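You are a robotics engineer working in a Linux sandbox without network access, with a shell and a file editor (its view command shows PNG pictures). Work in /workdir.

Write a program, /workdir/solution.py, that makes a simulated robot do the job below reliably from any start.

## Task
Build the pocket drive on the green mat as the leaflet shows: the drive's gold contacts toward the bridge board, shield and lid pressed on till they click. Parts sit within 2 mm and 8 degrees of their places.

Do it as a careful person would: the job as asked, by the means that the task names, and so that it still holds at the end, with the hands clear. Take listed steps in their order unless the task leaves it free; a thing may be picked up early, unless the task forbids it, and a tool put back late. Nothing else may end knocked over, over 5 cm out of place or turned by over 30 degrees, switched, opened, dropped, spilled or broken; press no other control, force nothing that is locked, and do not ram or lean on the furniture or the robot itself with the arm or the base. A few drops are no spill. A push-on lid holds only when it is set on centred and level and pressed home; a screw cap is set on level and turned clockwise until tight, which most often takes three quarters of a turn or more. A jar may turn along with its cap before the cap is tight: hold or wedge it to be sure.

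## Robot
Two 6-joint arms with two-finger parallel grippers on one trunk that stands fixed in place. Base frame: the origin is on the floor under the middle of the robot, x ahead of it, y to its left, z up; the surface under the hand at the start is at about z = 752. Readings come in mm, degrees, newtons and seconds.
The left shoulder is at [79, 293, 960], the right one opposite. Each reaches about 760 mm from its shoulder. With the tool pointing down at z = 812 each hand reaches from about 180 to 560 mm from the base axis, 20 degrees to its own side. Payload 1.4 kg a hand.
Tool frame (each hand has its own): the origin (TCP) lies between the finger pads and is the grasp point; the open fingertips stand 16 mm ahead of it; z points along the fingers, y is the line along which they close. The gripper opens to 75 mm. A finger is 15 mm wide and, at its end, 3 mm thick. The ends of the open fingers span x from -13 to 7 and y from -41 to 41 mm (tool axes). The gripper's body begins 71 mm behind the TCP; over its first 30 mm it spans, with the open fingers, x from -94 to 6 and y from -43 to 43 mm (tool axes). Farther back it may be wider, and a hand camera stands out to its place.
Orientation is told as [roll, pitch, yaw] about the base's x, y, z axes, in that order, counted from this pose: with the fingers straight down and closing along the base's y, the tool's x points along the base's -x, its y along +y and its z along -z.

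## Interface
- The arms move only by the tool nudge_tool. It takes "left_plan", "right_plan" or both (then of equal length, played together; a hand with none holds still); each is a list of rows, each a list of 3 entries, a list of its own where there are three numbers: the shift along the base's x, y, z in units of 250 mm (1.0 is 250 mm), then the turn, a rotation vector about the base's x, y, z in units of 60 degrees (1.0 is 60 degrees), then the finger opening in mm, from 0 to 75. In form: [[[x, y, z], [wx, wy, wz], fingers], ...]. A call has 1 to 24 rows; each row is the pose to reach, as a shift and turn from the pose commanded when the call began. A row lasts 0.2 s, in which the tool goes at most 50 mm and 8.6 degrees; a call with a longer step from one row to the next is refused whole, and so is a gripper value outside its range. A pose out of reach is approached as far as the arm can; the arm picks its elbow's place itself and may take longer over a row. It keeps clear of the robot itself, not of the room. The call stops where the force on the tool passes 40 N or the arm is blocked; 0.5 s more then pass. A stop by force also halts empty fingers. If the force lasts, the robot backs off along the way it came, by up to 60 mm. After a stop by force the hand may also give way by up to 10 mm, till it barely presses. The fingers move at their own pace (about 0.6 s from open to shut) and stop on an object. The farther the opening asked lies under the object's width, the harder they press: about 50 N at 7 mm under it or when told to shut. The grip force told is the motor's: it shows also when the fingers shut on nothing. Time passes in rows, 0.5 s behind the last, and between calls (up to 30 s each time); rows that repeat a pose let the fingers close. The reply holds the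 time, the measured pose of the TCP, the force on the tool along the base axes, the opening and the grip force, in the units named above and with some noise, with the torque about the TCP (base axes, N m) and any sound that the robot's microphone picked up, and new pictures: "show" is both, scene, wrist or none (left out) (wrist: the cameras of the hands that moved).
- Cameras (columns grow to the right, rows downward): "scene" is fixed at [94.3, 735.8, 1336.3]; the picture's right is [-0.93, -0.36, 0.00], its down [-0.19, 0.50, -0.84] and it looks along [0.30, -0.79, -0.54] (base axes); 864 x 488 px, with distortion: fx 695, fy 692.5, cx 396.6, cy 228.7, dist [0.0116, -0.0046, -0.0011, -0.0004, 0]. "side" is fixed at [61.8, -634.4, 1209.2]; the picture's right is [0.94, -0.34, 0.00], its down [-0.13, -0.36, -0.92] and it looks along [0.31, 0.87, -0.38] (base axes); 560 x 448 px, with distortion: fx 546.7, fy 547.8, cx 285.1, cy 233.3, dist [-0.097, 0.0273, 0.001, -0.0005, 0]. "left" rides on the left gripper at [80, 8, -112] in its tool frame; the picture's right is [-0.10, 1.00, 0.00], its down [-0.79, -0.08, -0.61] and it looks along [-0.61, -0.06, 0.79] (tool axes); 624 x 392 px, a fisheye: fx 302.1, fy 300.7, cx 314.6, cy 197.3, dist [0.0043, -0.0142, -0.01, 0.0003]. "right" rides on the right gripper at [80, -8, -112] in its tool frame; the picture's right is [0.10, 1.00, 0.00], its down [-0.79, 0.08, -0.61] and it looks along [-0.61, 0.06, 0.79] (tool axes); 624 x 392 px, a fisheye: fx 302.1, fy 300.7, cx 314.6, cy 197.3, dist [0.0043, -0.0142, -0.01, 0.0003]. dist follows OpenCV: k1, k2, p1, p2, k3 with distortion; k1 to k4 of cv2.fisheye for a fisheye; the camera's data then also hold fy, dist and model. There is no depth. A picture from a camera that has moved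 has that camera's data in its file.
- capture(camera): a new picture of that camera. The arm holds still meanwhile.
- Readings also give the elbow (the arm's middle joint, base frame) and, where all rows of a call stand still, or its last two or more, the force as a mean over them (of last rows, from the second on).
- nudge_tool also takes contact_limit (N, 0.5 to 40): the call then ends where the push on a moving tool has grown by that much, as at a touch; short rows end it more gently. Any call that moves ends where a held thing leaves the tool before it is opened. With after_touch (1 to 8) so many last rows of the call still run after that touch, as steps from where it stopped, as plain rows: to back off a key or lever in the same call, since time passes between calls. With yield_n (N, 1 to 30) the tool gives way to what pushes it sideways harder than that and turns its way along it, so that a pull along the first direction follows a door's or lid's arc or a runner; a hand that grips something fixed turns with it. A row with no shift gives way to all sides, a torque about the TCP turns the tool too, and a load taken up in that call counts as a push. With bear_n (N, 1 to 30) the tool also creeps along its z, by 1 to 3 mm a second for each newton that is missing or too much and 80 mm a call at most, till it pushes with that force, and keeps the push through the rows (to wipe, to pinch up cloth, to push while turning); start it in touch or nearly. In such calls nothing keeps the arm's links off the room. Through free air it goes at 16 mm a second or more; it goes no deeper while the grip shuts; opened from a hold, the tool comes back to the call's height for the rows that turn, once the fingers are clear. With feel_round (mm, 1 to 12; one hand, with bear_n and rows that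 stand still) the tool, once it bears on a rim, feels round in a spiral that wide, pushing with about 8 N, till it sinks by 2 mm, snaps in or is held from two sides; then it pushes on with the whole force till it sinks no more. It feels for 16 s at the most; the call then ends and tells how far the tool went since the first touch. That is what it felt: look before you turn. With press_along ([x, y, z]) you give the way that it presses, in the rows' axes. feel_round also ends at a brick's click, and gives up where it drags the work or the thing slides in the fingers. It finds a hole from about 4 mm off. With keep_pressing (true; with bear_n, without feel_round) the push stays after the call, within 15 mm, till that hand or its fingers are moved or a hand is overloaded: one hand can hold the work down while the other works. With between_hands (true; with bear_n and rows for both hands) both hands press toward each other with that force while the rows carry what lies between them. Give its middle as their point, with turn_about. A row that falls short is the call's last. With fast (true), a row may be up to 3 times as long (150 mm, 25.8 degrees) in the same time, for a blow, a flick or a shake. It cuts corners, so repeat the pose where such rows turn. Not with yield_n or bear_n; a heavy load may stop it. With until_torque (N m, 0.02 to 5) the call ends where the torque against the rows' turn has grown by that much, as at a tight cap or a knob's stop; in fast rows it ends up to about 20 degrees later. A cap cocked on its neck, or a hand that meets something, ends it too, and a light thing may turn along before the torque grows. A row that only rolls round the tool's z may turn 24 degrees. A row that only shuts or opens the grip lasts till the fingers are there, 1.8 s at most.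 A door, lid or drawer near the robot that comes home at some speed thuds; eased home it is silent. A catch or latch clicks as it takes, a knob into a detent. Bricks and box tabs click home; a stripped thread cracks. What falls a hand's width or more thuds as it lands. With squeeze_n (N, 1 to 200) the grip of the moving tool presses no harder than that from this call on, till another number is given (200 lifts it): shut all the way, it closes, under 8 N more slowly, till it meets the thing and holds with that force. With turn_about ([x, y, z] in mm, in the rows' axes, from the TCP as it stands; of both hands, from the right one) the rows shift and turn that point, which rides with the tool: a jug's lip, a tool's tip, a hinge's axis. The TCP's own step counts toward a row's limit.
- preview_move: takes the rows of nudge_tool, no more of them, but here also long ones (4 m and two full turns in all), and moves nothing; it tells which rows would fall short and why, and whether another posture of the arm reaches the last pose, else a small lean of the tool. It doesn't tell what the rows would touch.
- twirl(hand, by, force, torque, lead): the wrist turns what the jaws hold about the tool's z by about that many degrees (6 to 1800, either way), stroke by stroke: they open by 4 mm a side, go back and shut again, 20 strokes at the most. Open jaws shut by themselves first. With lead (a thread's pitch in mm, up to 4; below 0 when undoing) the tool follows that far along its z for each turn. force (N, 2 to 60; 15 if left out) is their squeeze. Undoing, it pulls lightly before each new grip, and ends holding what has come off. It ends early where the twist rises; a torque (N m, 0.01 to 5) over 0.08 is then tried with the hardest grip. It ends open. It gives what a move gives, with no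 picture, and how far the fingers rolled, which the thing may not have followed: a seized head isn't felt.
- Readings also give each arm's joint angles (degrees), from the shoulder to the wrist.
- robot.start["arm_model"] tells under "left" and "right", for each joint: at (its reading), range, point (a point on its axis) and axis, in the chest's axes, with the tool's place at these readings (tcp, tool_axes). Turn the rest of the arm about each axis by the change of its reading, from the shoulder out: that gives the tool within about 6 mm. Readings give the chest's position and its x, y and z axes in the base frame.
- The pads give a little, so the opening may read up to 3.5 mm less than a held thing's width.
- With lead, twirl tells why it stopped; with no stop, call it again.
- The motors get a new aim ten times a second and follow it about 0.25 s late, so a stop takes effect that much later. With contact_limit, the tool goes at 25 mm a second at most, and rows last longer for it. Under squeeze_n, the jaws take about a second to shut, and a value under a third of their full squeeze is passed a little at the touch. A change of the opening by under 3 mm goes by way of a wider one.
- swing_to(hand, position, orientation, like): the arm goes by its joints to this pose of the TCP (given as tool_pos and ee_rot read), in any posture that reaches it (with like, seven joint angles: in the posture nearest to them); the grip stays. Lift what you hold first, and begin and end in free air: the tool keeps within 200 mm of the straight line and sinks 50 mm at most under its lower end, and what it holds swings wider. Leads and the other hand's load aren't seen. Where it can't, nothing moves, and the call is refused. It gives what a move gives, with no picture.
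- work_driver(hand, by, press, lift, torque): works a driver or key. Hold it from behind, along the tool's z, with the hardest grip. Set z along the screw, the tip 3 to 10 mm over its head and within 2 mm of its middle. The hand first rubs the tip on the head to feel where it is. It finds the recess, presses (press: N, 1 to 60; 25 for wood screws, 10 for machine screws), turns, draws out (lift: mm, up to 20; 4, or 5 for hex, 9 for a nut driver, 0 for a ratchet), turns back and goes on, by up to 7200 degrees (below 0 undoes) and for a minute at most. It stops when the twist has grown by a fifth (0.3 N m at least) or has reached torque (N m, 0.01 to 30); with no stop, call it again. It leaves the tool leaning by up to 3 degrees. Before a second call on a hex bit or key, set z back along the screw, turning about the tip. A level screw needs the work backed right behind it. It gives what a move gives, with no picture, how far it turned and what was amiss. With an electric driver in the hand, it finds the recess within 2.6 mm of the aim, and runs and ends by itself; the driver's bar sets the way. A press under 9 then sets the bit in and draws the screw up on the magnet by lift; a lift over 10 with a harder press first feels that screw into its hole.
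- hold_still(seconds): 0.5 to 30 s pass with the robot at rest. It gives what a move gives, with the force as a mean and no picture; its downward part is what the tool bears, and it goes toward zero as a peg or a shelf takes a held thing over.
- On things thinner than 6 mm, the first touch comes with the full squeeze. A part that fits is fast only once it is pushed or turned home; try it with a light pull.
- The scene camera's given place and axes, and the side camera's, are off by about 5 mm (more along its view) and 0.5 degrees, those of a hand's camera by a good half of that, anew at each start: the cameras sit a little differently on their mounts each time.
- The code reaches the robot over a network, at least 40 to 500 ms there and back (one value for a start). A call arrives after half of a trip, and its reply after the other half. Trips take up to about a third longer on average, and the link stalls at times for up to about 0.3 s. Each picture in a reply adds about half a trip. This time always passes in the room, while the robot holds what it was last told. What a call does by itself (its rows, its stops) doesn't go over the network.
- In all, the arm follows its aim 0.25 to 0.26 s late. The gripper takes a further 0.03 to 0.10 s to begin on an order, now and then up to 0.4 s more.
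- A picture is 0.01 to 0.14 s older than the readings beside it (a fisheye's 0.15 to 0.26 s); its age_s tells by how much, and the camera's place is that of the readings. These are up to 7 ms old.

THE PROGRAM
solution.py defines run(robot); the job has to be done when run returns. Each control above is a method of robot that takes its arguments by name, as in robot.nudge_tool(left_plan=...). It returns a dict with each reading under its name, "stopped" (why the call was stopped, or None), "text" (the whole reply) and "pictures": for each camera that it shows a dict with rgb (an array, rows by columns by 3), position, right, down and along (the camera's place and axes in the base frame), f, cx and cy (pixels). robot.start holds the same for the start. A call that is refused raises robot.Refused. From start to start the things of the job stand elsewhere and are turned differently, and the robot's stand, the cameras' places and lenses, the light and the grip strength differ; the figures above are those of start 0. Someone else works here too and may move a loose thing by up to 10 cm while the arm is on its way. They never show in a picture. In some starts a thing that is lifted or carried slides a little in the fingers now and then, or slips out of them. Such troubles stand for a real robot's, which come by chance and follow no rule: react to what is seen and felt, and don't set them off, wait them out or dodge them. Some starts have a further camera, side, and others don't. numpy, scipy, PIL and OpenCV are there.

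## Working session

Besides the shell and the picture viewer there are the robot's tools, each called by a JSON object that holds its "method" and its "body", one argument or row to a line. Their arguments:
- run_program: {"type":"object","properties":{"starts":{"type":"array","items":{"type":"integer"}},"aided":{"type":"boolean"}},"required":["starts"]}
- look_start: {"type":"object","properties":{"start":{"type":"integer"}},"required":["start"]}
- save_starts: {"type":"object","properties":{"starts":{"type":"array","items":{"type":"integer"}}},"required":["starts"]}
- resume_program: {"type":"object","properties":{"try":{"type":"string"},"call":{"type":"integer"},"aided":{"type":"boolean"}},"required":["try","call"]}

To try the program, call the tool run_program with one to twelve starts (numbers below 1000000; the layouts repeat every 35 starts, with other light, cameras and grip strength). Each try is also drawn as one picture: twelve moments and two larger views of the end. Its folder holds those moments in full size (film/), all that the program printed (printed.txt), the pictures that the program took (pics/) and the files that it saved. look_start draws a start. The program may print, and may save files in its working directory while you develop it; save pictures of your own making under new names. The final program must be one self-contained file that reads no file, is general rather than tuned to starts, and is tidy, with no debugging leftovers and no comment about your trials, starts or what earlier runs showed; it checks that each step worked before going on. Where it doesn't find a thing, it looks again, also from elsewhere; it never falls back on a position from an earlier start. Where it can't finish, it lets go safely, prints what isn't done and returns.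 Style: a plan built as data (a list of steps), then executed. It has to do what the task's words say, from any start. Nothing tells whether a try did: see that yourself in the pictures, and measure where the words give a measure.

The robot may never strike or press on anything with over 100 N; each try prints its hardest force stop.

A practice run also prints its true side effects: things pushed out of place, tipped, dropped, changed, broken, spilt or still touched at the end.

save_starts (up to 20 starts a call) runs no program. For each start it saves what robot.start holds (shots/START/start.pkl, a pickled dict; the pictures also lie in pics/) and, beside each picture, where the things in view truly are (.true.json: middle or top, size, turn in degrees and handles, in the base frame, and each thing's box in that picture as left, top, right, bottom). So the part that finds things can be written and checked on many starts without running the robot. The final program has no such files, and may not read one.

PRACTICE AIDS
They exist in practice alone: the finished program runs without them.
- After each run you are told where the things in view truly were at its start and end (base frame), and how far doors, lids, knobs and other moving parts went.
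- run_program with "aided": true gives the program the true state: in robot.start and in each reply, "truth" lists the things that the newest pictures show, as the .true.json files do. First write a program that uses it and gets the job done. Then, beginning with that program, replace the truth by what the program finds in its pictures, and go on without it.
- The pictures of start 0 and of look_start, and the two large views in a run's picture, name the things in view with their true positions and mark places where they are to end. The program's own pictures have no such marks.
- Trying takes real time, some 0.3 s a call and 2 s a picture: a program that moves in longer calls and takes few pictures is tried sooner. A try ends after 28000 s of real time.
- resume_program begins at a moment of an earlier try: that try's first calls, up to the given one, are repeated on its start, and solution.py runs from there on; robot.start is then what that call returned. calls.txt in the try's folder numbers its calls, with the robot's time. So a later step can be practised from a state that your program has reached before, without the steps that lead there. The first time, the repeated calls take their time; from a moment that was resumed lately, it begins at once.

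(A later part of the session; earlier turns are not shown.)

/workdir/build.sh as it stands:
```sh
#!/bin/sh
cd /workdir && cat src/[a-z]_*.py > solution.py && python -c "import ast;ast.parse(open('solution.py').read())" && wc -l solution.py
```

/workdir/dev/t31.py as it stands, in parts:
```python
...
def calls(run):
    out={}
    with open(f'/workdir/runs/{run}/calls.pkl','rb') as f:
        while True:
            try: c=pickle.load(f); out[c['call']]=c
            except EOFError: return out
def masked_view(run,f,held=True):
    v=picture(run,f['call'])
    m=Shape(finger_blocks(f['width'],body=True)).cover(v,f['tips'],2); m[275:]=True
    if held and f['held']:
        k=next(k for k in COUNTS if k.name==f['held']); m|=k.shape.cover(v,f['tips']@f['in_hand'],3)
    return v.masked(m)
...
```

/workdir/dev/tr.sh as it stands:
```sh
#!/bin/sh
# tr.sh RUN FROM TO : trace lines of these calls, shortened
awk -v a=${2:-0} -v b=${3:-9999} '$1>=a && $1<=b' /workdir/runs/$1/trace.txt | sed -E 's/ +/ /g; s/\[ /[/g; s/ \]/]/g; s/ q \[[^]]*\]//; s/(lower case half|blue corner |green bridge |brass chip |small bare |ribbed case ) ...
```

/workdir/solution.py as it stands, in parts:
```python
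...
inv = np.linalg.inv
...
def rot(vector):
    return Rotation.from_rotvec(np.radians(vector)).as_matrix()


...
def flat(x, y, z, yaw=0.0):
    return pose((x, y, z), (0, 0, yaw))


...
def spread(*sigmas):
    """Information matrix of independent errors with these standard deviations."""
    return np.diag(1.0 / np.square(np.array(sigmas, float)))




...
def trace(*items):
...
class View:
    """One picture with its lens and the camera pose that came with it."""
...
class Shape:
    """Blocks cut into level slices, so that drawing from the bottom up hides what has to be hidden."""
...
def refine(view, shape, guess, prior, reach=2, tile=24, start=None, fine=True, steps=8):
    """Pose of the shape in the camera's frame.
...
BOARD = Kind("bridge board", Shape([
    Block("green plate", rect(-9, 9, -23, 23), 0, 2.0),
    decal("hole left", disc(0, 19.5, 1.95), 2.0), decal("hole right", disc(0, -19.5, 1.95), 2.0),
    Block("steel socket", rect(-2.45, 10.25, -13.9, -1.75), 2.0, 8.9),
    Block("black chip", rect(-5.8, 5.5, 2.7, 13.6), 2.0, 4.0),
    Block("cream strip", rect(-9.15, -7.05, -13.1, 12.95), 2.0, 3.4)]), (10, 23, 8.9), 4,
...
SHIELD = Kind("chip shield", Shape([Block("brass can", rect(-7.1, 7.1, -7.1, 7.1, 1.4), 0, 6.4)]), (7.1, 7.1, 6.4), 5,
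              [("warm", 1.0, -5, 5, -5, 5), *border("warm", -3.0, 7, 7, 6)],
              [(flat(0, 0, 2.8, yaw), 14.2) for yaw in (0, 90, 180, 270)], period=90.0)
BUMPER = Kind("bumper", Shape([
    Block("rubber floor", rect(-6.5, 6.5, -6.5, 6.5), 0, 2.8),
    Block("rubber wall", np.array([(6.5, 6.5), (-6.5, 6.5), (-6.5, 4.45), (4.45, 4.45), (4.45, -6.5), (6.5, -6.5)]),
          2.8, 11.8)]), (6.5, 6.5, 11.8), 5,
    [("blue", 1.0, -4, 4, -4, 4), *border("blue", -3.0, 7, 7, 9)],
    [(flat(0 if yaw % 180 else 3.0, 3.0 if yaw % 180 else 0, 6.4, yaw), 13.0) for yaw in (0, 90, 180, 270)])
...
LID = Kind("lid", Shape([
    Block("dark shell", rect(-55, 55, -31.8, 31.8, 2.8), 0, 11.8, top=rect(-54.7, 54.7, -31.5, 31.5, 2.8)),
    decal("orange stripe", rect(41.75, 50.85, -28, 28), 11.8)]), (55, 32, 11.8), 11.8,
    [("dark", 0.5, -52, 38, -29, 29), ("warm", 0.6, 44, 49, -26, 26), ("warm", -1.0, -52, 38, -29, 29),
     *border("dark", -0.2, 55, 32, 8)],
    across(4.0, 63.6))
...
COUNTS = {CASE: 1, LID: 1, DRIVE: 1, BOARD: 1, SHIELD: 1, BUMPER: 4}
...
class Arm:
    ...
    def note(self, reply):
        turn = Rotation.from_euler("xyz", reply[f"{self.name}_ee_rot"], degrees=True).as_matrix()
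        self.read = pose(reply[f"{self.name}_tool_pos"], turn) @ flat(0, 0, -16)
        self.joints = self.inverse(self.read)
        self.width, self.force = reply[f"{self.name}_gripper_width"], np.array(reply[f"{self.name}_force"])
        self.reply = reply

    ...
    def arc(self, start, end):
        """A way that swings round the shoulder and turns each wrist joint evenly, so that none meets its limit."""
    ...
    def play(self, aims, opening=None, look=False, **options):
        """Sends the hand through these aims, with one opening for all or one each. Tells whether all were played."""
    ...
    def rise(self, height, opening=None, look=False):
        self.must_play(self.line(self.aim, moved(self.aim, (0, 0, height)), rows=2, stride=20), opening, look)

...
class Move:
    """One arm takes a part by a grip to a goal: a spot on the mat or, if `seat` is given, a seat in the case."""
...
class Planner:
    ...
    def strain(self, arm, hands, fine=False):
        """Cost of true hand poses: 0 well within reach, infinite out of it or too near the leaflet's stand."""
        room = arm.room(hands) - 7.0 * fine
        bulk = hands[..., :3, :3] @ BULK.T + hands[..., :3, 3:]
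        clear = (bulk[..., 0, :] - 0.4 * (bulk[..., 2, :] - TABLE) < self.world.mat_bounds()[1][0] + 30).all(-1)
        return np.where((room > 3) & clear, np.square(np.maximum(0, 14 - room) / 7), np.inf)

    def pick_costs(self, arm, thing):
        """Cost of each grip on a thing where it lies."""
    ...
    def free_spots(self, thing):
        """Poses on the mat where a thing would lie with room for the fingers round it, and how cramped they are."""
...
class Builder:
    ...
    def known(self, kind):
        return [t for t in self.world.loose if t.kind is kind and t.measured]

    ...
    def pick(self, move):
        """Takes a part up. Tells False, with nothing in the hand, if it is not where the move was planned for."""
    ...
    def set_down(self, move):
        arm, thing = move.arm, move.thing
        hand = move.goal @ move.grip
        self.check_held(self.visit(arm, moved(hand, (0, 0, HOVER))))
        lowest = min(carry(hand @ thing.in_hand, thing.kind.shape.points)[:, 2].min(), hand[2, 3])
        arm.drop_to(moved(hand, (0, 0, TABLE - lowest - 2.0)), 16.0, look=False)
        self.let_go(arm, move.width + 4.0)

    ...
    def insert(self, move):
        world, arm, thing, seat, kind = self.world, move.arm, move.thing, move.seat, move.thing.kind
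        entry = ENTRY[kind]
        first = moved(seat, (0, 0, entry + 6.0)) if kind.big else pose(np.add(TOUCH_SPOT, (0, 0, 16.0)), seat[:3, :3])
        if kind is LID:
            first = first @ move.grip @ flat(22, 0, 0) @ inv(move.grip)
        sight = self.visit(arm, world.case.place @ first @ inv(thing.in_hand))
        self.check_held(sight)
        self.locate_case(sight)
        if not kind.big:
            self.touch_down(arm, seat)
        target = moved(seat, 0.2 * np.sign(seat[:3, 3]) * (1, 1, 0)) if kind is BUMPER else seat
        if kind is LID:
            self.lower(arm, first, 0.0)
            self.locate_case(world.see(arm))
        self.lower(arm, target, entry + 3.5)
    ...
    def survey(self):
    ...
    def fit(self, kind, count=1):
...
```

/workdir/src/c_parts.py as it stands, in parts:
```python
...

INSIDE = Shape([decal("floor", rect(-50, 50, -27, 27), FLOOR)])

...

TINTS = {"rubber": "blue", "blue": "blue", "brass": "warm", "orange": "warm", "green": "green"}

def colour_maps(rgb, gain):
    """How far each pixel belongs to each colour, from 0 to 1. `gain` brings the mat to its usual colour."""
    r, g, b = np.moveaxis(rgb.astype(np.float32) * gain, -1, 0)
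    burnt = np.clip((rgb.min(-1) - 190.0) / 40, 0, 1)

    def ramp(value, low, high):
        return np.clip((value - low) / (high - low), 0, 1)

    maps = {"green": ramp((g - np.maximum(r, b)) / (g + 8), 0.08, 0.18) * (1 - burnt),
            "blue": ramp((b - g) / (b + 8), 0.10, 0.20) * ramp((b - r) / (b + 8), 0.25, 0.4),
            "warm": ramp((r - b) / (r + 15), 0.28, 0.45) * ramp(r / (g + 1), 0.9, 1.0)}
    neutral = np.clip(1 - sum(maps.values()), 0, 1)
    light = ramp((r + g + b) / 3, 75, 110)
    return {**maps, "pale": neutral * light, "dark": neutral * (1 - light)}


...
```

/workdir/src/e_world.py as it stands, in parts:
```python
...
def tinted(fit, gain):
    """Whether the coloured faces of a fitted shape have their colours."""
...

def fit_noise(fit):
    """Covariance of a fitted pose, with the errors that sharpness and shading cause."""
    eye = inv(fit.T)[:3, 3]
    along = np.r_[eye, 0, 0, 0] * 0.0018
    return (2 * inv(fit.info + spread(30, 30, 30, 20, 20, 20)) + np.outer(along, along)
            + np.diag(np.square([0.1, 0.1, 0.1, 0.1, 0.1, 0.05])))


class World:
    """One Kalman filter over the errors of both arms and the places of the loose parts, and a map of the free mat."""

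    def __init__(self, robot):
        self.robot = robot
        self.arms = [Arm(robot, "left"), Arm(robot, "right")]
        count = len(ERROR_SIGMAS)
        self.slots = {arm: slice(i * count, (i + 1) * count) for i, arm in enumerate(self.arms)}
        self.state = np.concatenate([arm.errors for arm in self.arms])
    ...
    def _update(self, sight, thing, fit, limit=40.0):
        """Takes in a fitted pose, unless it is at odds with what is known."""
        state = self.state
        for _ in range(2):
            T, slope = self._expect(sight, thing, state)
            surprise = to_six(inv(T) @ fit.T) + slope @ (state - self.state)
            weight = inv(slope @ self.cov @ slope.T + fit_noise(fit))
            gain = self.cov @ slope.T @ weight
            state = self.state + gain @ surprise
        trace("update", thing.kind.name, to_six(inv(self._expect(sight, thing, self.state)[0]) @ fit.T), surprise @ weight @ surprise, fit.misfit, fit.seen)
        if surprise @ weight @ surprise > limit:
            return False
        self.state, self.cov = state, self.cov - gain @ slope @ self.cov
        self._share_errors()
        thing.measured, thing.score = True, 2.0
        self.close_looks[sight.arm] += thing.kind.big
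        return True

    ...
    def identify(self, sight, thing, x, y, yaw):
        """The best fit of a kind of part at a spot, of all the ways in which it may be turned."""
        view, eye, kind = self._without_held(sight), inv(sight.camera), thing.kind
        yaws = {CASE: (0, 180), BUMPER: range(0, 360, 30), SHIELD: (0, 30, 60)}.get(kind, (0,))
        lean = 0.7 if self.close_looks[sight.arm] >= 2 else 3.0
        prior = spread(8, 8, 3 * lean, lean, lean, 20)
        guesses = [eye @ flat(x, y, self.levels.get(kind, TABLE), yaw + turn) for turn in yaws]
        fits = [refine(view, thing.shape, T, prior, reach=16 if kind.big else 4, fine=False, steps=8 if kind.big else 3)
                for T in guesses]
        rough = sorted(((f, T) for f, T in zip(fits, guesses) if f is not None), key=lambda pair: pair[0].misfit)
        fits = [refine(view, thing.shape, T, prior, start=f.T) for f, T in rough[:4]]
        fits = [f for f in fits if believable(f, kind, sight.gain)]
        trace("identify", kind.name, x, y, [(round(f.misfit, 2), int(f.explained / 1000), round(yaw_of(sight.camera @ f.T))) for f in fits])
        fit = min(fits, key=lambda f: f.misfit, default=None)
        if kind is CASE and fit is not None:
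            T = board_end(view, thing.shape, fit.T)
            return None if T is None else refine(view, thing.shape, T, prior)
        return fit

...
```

```bash
cd /workdir && python - <<'EOF'
p='/workdir/src/e_world.py'; s=open(p).read()
old=s[s.index("def fit_noise"):s.index("class World")]
new='''def fit_noise(fit, kind):
    """Covariance of a fitted pose, with the errors that sharpness and shading cause."""
    along = np.r_[inv(fit.T)[:3, 3], 0, 0, 0] * (0.0025 if kind.big else 0.03)
    return (2 * inv(fit.info + spread(30, 30, 30, 20, 20, 20)) + np.outer(along, along)
            + np.diag(np.square([0.1, 0.1, 0.1, 0.25, 0.25, 0.05])))


'''
s=s.replace(old,new).replace("fit_noise(fit))","fit_noise(fit, thing.kind))")
open(p,'w').write(s)
EOF
cat > dev/x2.py <<'EOF'


def run(robot):
    b = Builder(robot); world = b.world
    pictures = robot.start["pictures"]
    global COUNTS
    COUNTS[BUMPER] = 1
    b.survey()
    cam = View(pictures["scene"]).told
    left = world.arms[0]
    for kind in (LID, SHIELD, BOARD):
        thing = b.known(kind)[0]
        grips = b.planner.grips[kind]
        for _ in range(3):
            costs = b.planner.pick_costs(left, thing); i = costs.argmin()
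            move = Move(0, left, thing, grips.picks[i], grips.poses[i], grips.widths[i], thing.place)
            if b.pick(move):
                break
        low = left.aim
        left.rise(60.0)
        left.play(left.arc(left.aim, flat(330, 330, 1000, 0)))
        back = left.reply["left_tool_pos"], left.reply["left_ee_rot"]
        point = cam[:3, 3] + 330 * cam[:3, 2]
        shots = 0
        for lean in ((0, 0, 0), (35, 0, 0), (-35, 0, 0), (0, 35, 0), (0, -35, 0)):
            for spin in (0, 90, 180, 270):
                R = cam[:3, :3] @ rot(lean) @ rot((0, 0, spin))
                try:
                    robot.swing_to(hand="left", position=point.tolist(), orientation=Rotation.from_matrix(R).as_euler("xyz", degrees=True).tolist())
                except robot.Refused as e:
                    trace("refused", lean, spin, str(e)[:80])
                    continue
                robot.hold_still(seconds=0.6)
                r = robot.capture(camera="scene")
                trace("shot", kind.name, lean, spin)
                break
        r = robot.swing_to(hand="left", position=back[0], orientation=back[1])
        left.note(r); left.aim = left.read
        spots, cramped = b.planner.free_spots(thing)
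        c = b.planner.strain(left, spots @ move.grip) + cramped
        move.goal = spots[c.argmin()]
        b.set_down(move)
EOF
./build.sh; cat dev/x2.py >> solution.py
```

```text
1849 solution.py
```

{"method": "run_program", "body": {
  "starts": [7],
  "aided": true
}}

```text
start 7: the program crashed; ended at 60 s after 11 calls; force stops 0; side effects: none; picture: runs/018_start7/film.png
truly, at the start (base frame, mm): lower case half middle [472.0, -128.0, 758.0], turned 99.0 degrees; blue corner bumper middle [447.0, 24.0, 758.0], turned -99.0 degrees; blue corner bumper middle [209.0, 173.0, 758.0], turned 138.0 degrees; blue corner bumper middle [266.0, 103.0, 758.0], turned 68.0 degrees; blue corner bumper middle [404.0, 79.0, 758.0], turned 19.0 degrees; green bridge board middle [365.0, 184.0, 770.0], turned -89.0 degrees; small bare drive middle [435.0, 186.0, 770.0], turned -89.0 degrees; brass chip shield middle [315.0, 183.0, 769.0], turned -89.0 degrees; ribbed case lid middle [342.0, -86.0, 758.0], turned 47.0 degrees; donor board middle [265.0, -285.0, 770.0], turned -90.0 degrees; board rest middle [265.0, -285.0, 759.0], turned -90.0 degrees; parts board middle [385.0, 185.0, 761.0], turned -89.0 degrees; burnt board middle [450.0, -280.0, 756.0], turned -90.0 degrees; head stack middle [275.0, 373.0, 773.0], turned -90.0 degrees; brass thumb screw middle [240.0, -430.0, 773.0], turned -90.0 degrees; screw rest middle [240.0, -430.0, 759.0], turned -90.0 degrees
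truly, at the end (base frame, mm): lower case half middle [472.0, -128.0, 758.0], turned 99.0 degrees; blue corner bumper middle [447.0, 24.0, 758.0], turned -99.0 degrees; blue corner bumper middle [209.0, 173.0, 758.0], turned 138.0 degrees; blue corner bumper middle [266.0, 103.0, 758.0], turned 68.0 degrees; blue corner bumper middle [404.0, 79.0, 758.0], turned 19.0 degrees; green bridge board middle [365.0, 184.0, 770.0], turned -89.0 degrees; small bare drive middle [435.0, 186.0, 770.0], turned -89.0 degrees; brass chip shield middle [315.0, 183.0, 769.0], turned -89.0 degrees; ribbed case lid middle [342.0, -86.0, 758.0], turned 47.0 degrees; parts board middle [385.0, 185.0, 761.0], turned -89.0 degrees; brass thumb screw middle [240.0, -430.0, 773.0], turned -90.0 degrees; donor board middle [265.0, -285.0, 770.0], turned -90.0 degrees; screw rest middle [240.0, -430.0, 759.0], turned -90.0 degrees; head stack middle [275.0, 373.0, 773.0], turned -90.0 degrees; board rest middle [265.0, -285.0, 759.0], turned -90.0 degrees; burnt board middle [450.0, -280.0, 756.0], turned -90.0 degrees
Traceback (most recent call last):
  File "solution.py", line 1861, in run
    thing = b.known(kind)[0]
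            ~~~~~~~~~~~~~^^^
IndexError: list index out of range
```

```bash
cd /workdir && W=150 dev/tr.sh 018_start7 0 99 | grep -v -E "tips|  *\. "
```

```text
2 identify case 473.00 -131.00 ((0.24 22744 98) (0.36 21259 -82))
2 board end (0.50 1.00)
2 update case [-0. 0. 0.01 -0.39 1.62 0.] 0.41 0.24 0.99
2 identify lid 404.00 -19.00 ((0.34 8364 -135))
2 update lid [-0. -0. 2.07 1.28 0.07 0.] 2.50 0.34 1.00
3 update case [0.56 -2.25 1.61 -0.63 0.31 -0.04] 2.51 0.29 0.94
4 update case [4.22 -0.07 0.35 -0.17 -0.25 0.14] 2.02 0.30 0.85
7 identify drive 446.00 269.00 ()
7 identify drive 476.00 269.00 ()
7 identify drive 437.00 176.00 ((0.20 40416 -90))
7 update drive [0. -0. -0.5 -0.38 -4.13 -0.] 2.99 0.20 0.99
7 identify bridge board 364.00 182.00 ((0.18 18467 -89))
7 update bridge board [-0. 0. -1.75 3.35 3.27 0.] 13.21 0.18 1.00
8 update drive [0.56 -0.47 0.92 0.08 -0.48 0.41] 4.65 0.21 1.00
9 update drive [-1.98 1.7 1.65 1.81 1.14 0.67] 10.32 0.22 1.00
10 not measured lid (0.51 0.82 True)
10 update drive [3.61 5.26 1.6 1.21 0.2 0.27] 8.73 0.28 1.00
10 identify bumper 404.00 76.00 ((0.35 2244 19) (0.35 2259 19) (0.35 2254 19) (0.35 2253 19))
10 update bumper [0. -0. -4.18 -0.01 -0.07 -0.] 0.51 0.35 1.00
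11 identify chip shield 314.31 181.04 ((0.27 4775 91) (0.27 4759 1) (0.27 4771 1))
11 update chip shield [0. -0. 1.78 0.01 0.08 0.] 0.09 0.27 1.00
11 found case True [468.55 -127.19 751.99 99.28]
11 found lid False [402.61 -17.79 752.01 -133.42]
11 found bridge board True [364.44 182.18 766. -89.47]
11 found bumper True [403.48 75.57 752. 18.9]
11 found drive True [435.32 182.72 766. -89.49]
11 found chip shield True [313.53 179.9 766. 1.18]
11 found lid False [337. -86. 752. 45.]
```

```bash
cd /workdir && python - <<'EOF'
p='/workdir/src/e_world.py'; s=open(p).read()
s=s.replace("""        fits = [refine(view, thing.shape, T, prior, reach=16 if kind.big else 4, fine=False, steps=8 if kind.big else 3)
""","""        if kind is LID:
            guesses.append(guesses[0] @ ROUND_STRIPE)
        fits = [refine(view, thing.shape, T, prior, reach=16 if kind.big else 4, fine=False, steps=8 if kind.big else 3)
""")
s=s.replace("fit = min(fits, key=lambda f: f.misfit, default=None)","fit = min(fits, key=lambda f: -f.explained if kind is LID else f.misfit, default=None)")
open(p,'w').write(s)
p='/workdir/src/c_parts.py'; s=open(p).read()
s=s.replace("""INSIDE = Shape(""","""ROUND_STRIPE = flat(92.6, 0, 0, 180)
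INSIDE = Shape(""")
s=s.replace('''"green": "green"}''','''"green": "green", "dark": "dark"}''')
open(p,'w').write(s)
EOF
cd dev; cat > t48.py <<'EOF'
from t31 import *
import lib
lib.trace=lambda *a: None
for run in ('018_start7','017_start4','017_start5','017_start2','017_start7','015_start3','015_start1','015_start31','015_start2'):
    C=calls(run); n=0
    for f in fits(run):
        if f['tag'] in('measure lid','hunt lid','held lid') and f['T'] is not None and n<2:
            n+=1; v=masked_view(run,f,False); tr=[t for t in C[f['call']]['reply']['truth'] if 'lid' in t['name']]
            P=f['camera']@f['T']; ok=tr and math.dist(tr[0]['centre'][:2],P[:2,3])<40
            fs=[refine(v,LID.shape,T,spread(8,8,3,1,1,20),reach=8) for T in (f['T'],f['T']@ROUND_STRIPE)]
            if not ok: fs=fs[::-1]
            print(run,f['call'],bool(ok),[x and (round(x.misfit,2),int(x.explained/1000),round(x.seen,2),tinted(x,f['gain']),round(float(colour_maps(x.colours['dark shell top'][0],f['gain'])['dark']),2)) for x in fs])
EOF
python t48.py; cd ..; ./build.sh; cat dev/x2.py >> solution.py
```

```text
018_start7 2 False [(0.16, 9301, 0.54, True, 1.0), (0.34, 8299, 1.0, False, 0.0)]
018_start7 10 False [(0.26, 12093, 0.43, True, 0.39), (0.5, 5042, 0.82, False, 0.04)]
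017_start4 6 False [(0.19, 8811, 0.6, True, 0.85), (0.41, 6865, 0.98, False, 0.2)]
017_start4 161 False [(0.25, 8493, 0.51, True, 0.85), (0.35, 6014, 1.0, True, 0.66)]
017_start5 6 True [(0.22, 13795, 0.95, True, 0.85), (0.32, 6684, 0.76, False, 0.0)]
017_start5 13 True [(0.42, 13261, 1.0, True, 1.0), (0.49, 5855, 0.47, False, 0.0)]
017_start2 5 True [(0.16, 12714, 0.94, True, 1.0), (0.27, 8378, 0.63, False, 0.0)]
017_start2 28 True [(0.22, 7179, 1.0, True, 0.86), (0.46, 5794, 1.0, False, 0.0)]
017_start7 3 True [(0.23, 10174, 1.0, True, 1.0), (0.38, 8218, 1.0, False, 0.0)]
017_start7 4 True [(0.28, 11872, 0.99, True, 0.74), (0.32, 8658, 0.88, False, 0.14)]
015_start3 12 True [(0.26, 6924, 0.99, True, 0.8), (0.26, 5772, 1.0, False, 0.0)]
015_start3 13 True [(0.25, 6930, 1.0, True, 0.99), (0.33, 5980, 0.99, False, 0.0)]
015_start1 6 True [(0.27, 10933, 1.0, True, 0.54), (0.28, 8800, 0.75, False, 0.0)]
015_start31 2 True [(0.16, 11421, 1.0, True, 0.86), (0.64, 5856, 1.0, False, 0.0)]
015_start31 3 True [(0.16, 12564, 1.0, True, 0.87), (0.61, 6460, 0.53, False, 0.0)]
015_start2 5 False [(0.21, 6949, 0.77, True, 1.0), (0.37, 4096, 0.99, False, 0.0)]
015_start2 15 False [(0.21, 7828, 0.88, True, 1.0), (0.33, 4724, 0.93, False, 0.0)]
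1852 solution.py
```

```bash
cd /workdir && python - <<'EOF'
p='/workdir/src/c_parts.py'; s=open(p).read()
s=s.replace('''"dark": "dark"}''','''"dark": "plain"}''').replace('''return {**maps, "pale"''','''return {**maps, "plain": neutral, "pale"''')
open(p,'w').write(s)
EOF
./build.sh; cat dev/x2.py >> solution.py
```

```text
1852 solution.py
```

{"method": "run_program", "body": {
  "starts": [7],
  "aided": true
}}

```text
start 7: the program ran to its end; ended at 180 s after 111 calls; force stops 0; side effects: none; picture: runs/019_start7/film.png
truly, at the start (base frame, mm): lower case half middle [472.0, -128.0, 758.0], turned 99.0 degrees; blue corner bumper middle [447.0, 24.0, 758.0], turned -99.0 degrees; blue corner bumper middle [209.0, 173.0, 758.0], turned 138.0 degrees; blue corner bumper middle [266.0, 103.0, 758.0], turned 68.0 degrees; blue corner bumper middle [404.0, 79.0, 758.0], turned 19.0 degrees; green bridge board middle [365.0, 184.0, 770.0], turned -89.0 degrees; small bare drive middle [435.0, 186.0, 770.0], turned -89.0 degrees; brass chip shield middle [315.0, 183.0, 769.0], turned -89.0 degrees; ribbed case lid middle [342.0, -86.0, 758.0], turned 47.0 degrees; donor board middle [265.0, -285.0, 770.0], turned -90.0 degrees; board rest middle [265.0, -285.0, 759.0], turned -90.0 degrees; parts board middle [385.0, 185.0, 761.0], turned -89.0 degrees; burnt board middle [450.0, -280.0, 756.0], turned -90.0 degrees; head stack middle [275.0, 373.0, 773.0], turned -90.0 degrees; brass thumb screw middle [240.0, -430.0, 773.0], turned -90.0 degrees; screw rest middle [240.0, -430.0, 759.0], turned -90.0 degrees
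truly, at the end (base frame, mm): lower case half middle [472.0, -128.0, 758.0], turned 99.0 degrees; blue corner bumper middle [447.0, 24.0, 758.0], turned -99.0 degrees; blue corner bumper middle [209.0, 173.0, 758.0], turned 138.0 degrees; blue corner bumper middle [266.0, 103.0, 758.0], turned 68.0 degrees; blue corner bumper middle [404.0, 79.0, 758.0], turned 19.0 degrees; green bridge board middle [247.0, 46.0, 756.0], turned -121.0 degrees; small bare drive middle [435.0, 186.0, 770.0], turned -89.0 degrees; brass chip shield middle [231.0, -6.0, 755.0], turned -121.0 degrees; ribbed case lid middle [260.0, -131.0, 758.0], turned -2.0 degrees; brass thumb screw middle [240.0, -430.0, 773.0], turned -90.0 degrees; parts board middle [385.0, 185.0, 761.0], turned -89.0 degrees; donor board middle [265.0, -285.0, 770.0], turned -90.0 degrees; screw rest middle [240.0, -430.0, 759.0], turned -90.0 degrees; board rest middle [265.0, -285.0, 759.0], turned -90.0 degrees; burnt board middle [450.0, -280.0, 756.0], turned -90.0 degrees; scrap tray middle [290.0, -627.0, 763.0], turned -90.0 degrees
```

```bash
cd /workdir && grep -E "shot|refused|TROUBLE|gripped|stopped|left the" runs/019_start7/trace.txt | cut -c1-130 | awk '!/refused/ || ++n<4'; ls runs/019_start7/pics | grep scene.png
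```

```text
18 gripped [ 1.16 -1.03 -0.87 -0.06 -0.07  0.28] 63.40
21 refused (0 0 0) 0 it found no way there; nothing moved
21 refused (0 0 0) 90 it found no way there; nothing moved
21 refused (0 0 0) 180 it found no way there; nothing moved
30 gripped [ 0.87  0.07  0.49 -0.28  0.08 -0.04] 13.60
41 gripped [ 0.07  0.33 -0.01  0.02  0.09 -0.19] 11.50
000_scene.png
```

```bash
cd /workdir && ./build.sh; wc -l src/*.py; ls runs dev; cat src/a_geom.py src/a_trace.py
```

```text
1852 solution.py
   69 src/a_geom.py
   55 src/a_trace.py
  315 src/b_vision.py
  196 src/c_parts.py
  259 src/d_arm.py
  360 src/e_world.py
  221 src/f_plan.py
  377 src/g_job.py
 1852 total
dev:
base.py
board.pkl
bumper.pkl
case.pkl
crop.py
drive.pkl
e1.py
e2.py
e3.py
e4.py
e5.py
e6.py
e7.py
finger.pkl
fit2_0.pkl
fit2_14.pkl
fit2_19.pkl
fit2_31.pkl
fit_0.pkl
fit_14.pkl
fit_19.pkl
fit_31.pkl
geo.py
kin0.py
kin1.py
lib.py
lid.pkl
lin.pkl
list.py
mk1.py
models0.py
models1.py
obs.pkl
sheet.py
shield.pkl
show.py
show_small.pkl
t1.py
t10.py
t11.py
t12.py
t13.py
t14.py
t15.py
t16.py
t17.py
t18.py
t19.py
t2.py
t20.py
t21.py
t22.py
t23.py
t24.py
t25.py
t26.py
t27.py
t3.py
t30.py
t31.py
t32.py
t33.py
t4.py
t40.py
t41.py
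t42.py
t43.py
t44.py
t45.py
t46.py
t47.py
t48.py
t5.py
t6.py
t7.py
t8.py
t9.py
tr.sh
trace.txt
tt.py
x1.py
x2.py

runs:
003_start3
004_start0
005_start0
005_start14
005_start19
005_start31
006_start15
006_start32
006_start7
007_start15
008_start15
009_start0
009_start7
010_start15
011_start0
012_start0
012_start2
013_start0
013_start2
013_start31
014_start0
014_start2
014_start31
015_start1
015_start2
015_start3
015_start31
016_start3
017_start2
017_start4
017_start5
017_start7
018_start7
019_start7
"""Builds the pocket drive: bridge board, shield, four bumpers, drive and lid go onto the lower case half."""
import copy
import functools
import itertools
import math
import re
from dataclasses import dataclass

import cv2
import numpy as np
from scipy.linalg import block_diag
from scipy.spatial.transform import Rotation

cv2.setNumThreads(1)

# ---------------------------------------------------------------- poses (4 x 4, mm and degrees)

inv = np.linalg.inv
norm = np.linalg.norm


def rot(vector):
    return Rotation.from_rotvec(np.radians(vector)).as_matrix()


def pose(shift=(0, 0, 0), turn=(0, 0, 0)):
    T = np.eye(4)
    T[:3, :3] = turn if np.ndim(turn) == 2 else rot(turn)
    T[:3, 3] = shift
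    return T


def flat(x, y, z, yaw=0.0):
    return pose((x, y, z), (0, 0, yaw))


def from_six(six):
    return pose(six[:3], six[3:])


def to_six(T):
    return np.r_[T[:3, 3], Rotation.from_matrix(T[:3, :3]).as_rotvec(degrees=True)]


def carry(T, points):
    return np.asarray(points, float) @ T[:3, :3].T + T[:3, 3]


def moved(T, shift):
    return pose(T[:3, 3] + shift, T[:3, :3])


def yaw_of(T):
    return math.degrees(math.atan2(T[1, 0] - T[0, 1], T[0, 0] + T[1, 1]))


def tilt_of(T):
    return math.degrees(math.acos(min(1.0, max(-1.0, T[2, 2]))))


def wrap(angle, period=360.0):
    return (angle + period / 2) % period - period / 2


def spread(*sigmas):
    """Information matrix of independent errors with these standard deviations."""
    return np.diag(1.0 / np.square(np.array(sigmas, float)))




TRACE = {"clock": 0.0, "calls": 0, "fits": 0, "truth": []}


def trace(*items):
    def short(item):
        if isinstance(item, np.ndarray):
            return np.array2string(item, precision=2, suppress_small=True, max_line_width=200)
        if isinstance(item, (list, tuple)):
            return "(" + " ".join(map(short, item)) + ")"
        return f"{item:.2f}" if isinstance(item, (float, np.floating)) else str(item)
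    with open("trace.txt", "a") as f:
        f.write(f"{TRACE['calls']} " + " ".join(map(short, items)) + "\n")


def trace_call(arm, aim, reply):
    TRACE["calls"] += 1
    if reply.get("truth"):
        TRACE["truth"] = reply["truth"]
    odd = [line for line in reply["text"].split("\n") if not line.startswith(("left", "right", "clock", "chest", "force stops")) or "reach" in line]
    trace("  .", arm.name[0], reply["clock"], np.r_[arm.hand[:3, 3], yaw_of(arm.hand)].round(1),
          "miss", (arm.read[:3, 3] - aim[:3, 3]).round(1), "F", arm.force, "w", arm.width, reply[arm.name + "_grip_force"],
          "q", np.delete(reply[arm.name + "_joint angles"], 2).round().astype(int), "PIC" * bool(reply["pictures"]), reply["stopped"] or "", *odd)
    import pickle
    with open("calls.pkl", "ab") as f:
        pickle.dump(dict(call=TRACE["calls"], arm=arm.name, aim=aim, read=arm.read, hand=arm.hand, errors=arm.errors,
                         reply={k: v for k, v in reply.items() if k not in ("pictures", "text")}), f)


def trace_truth(*words):
    case = next((t for t in TRACE["truth"] if t["name"] == "lower case half"), None)
    out = []
    for t in TRACE["truth"]:
        if any(w in t["name"] for w in words) and abs(t["centre"][1]) < 330 and t["name"].split()[0] not in ("parts", "donor", "board", "burnt"):
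            text = f"{t['centre'][0]:.0f},{t['centre'][1]:.0f} y{t['yaw']:.0f}"
            if case and t is not case and math.dist(t["centre"][:2], case["centre"][:2]) < 62:
                xy = carry(inv(flat(*case["centre"], case["yaw"])), t["centre"])
                text = f"in {xy[0]:.1f},{xy[1]:.1f} y{wrap(t['yaw'] - case['yaw']):.0f}"
            out.append(f"{t['name'].split()[-1]} {text} t{t['tilt']} z{t['foot_top_z'][0] - 752:.0f}")
    if out:
        trace("    truth", " | ".join(out))


def trace_fit(sight, shape, fit, guess, tag):
    import pickle
    TRACE["fits"] += 1
    if fit is not None and not tag.startswith(("measure", "hunt")):
        trace(tag, to_six(inv(guess) @ fit.T), fit.misfit, fit.seen)
    with open("fits.pkl", "ab") as f:
        pickle.dump(dict(call=TRACE["calls"], tag=tag, arm=sight.arm.name, blocks=[tuple(vars(b).values()) for b in shape.blocks], guess=guess,
                         T=None if fit is None else fit.T, misfit=fit and fit.misfit, tips=sight.arm.tips, width=sight.arm.width,
                         gain=sight.gain, camera=sight.camera, in_hand=sight.arm.held and sight.arm.held.in_hand,
                         held=sight.arm.held and sight.arm.held.kind.name), f)
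```

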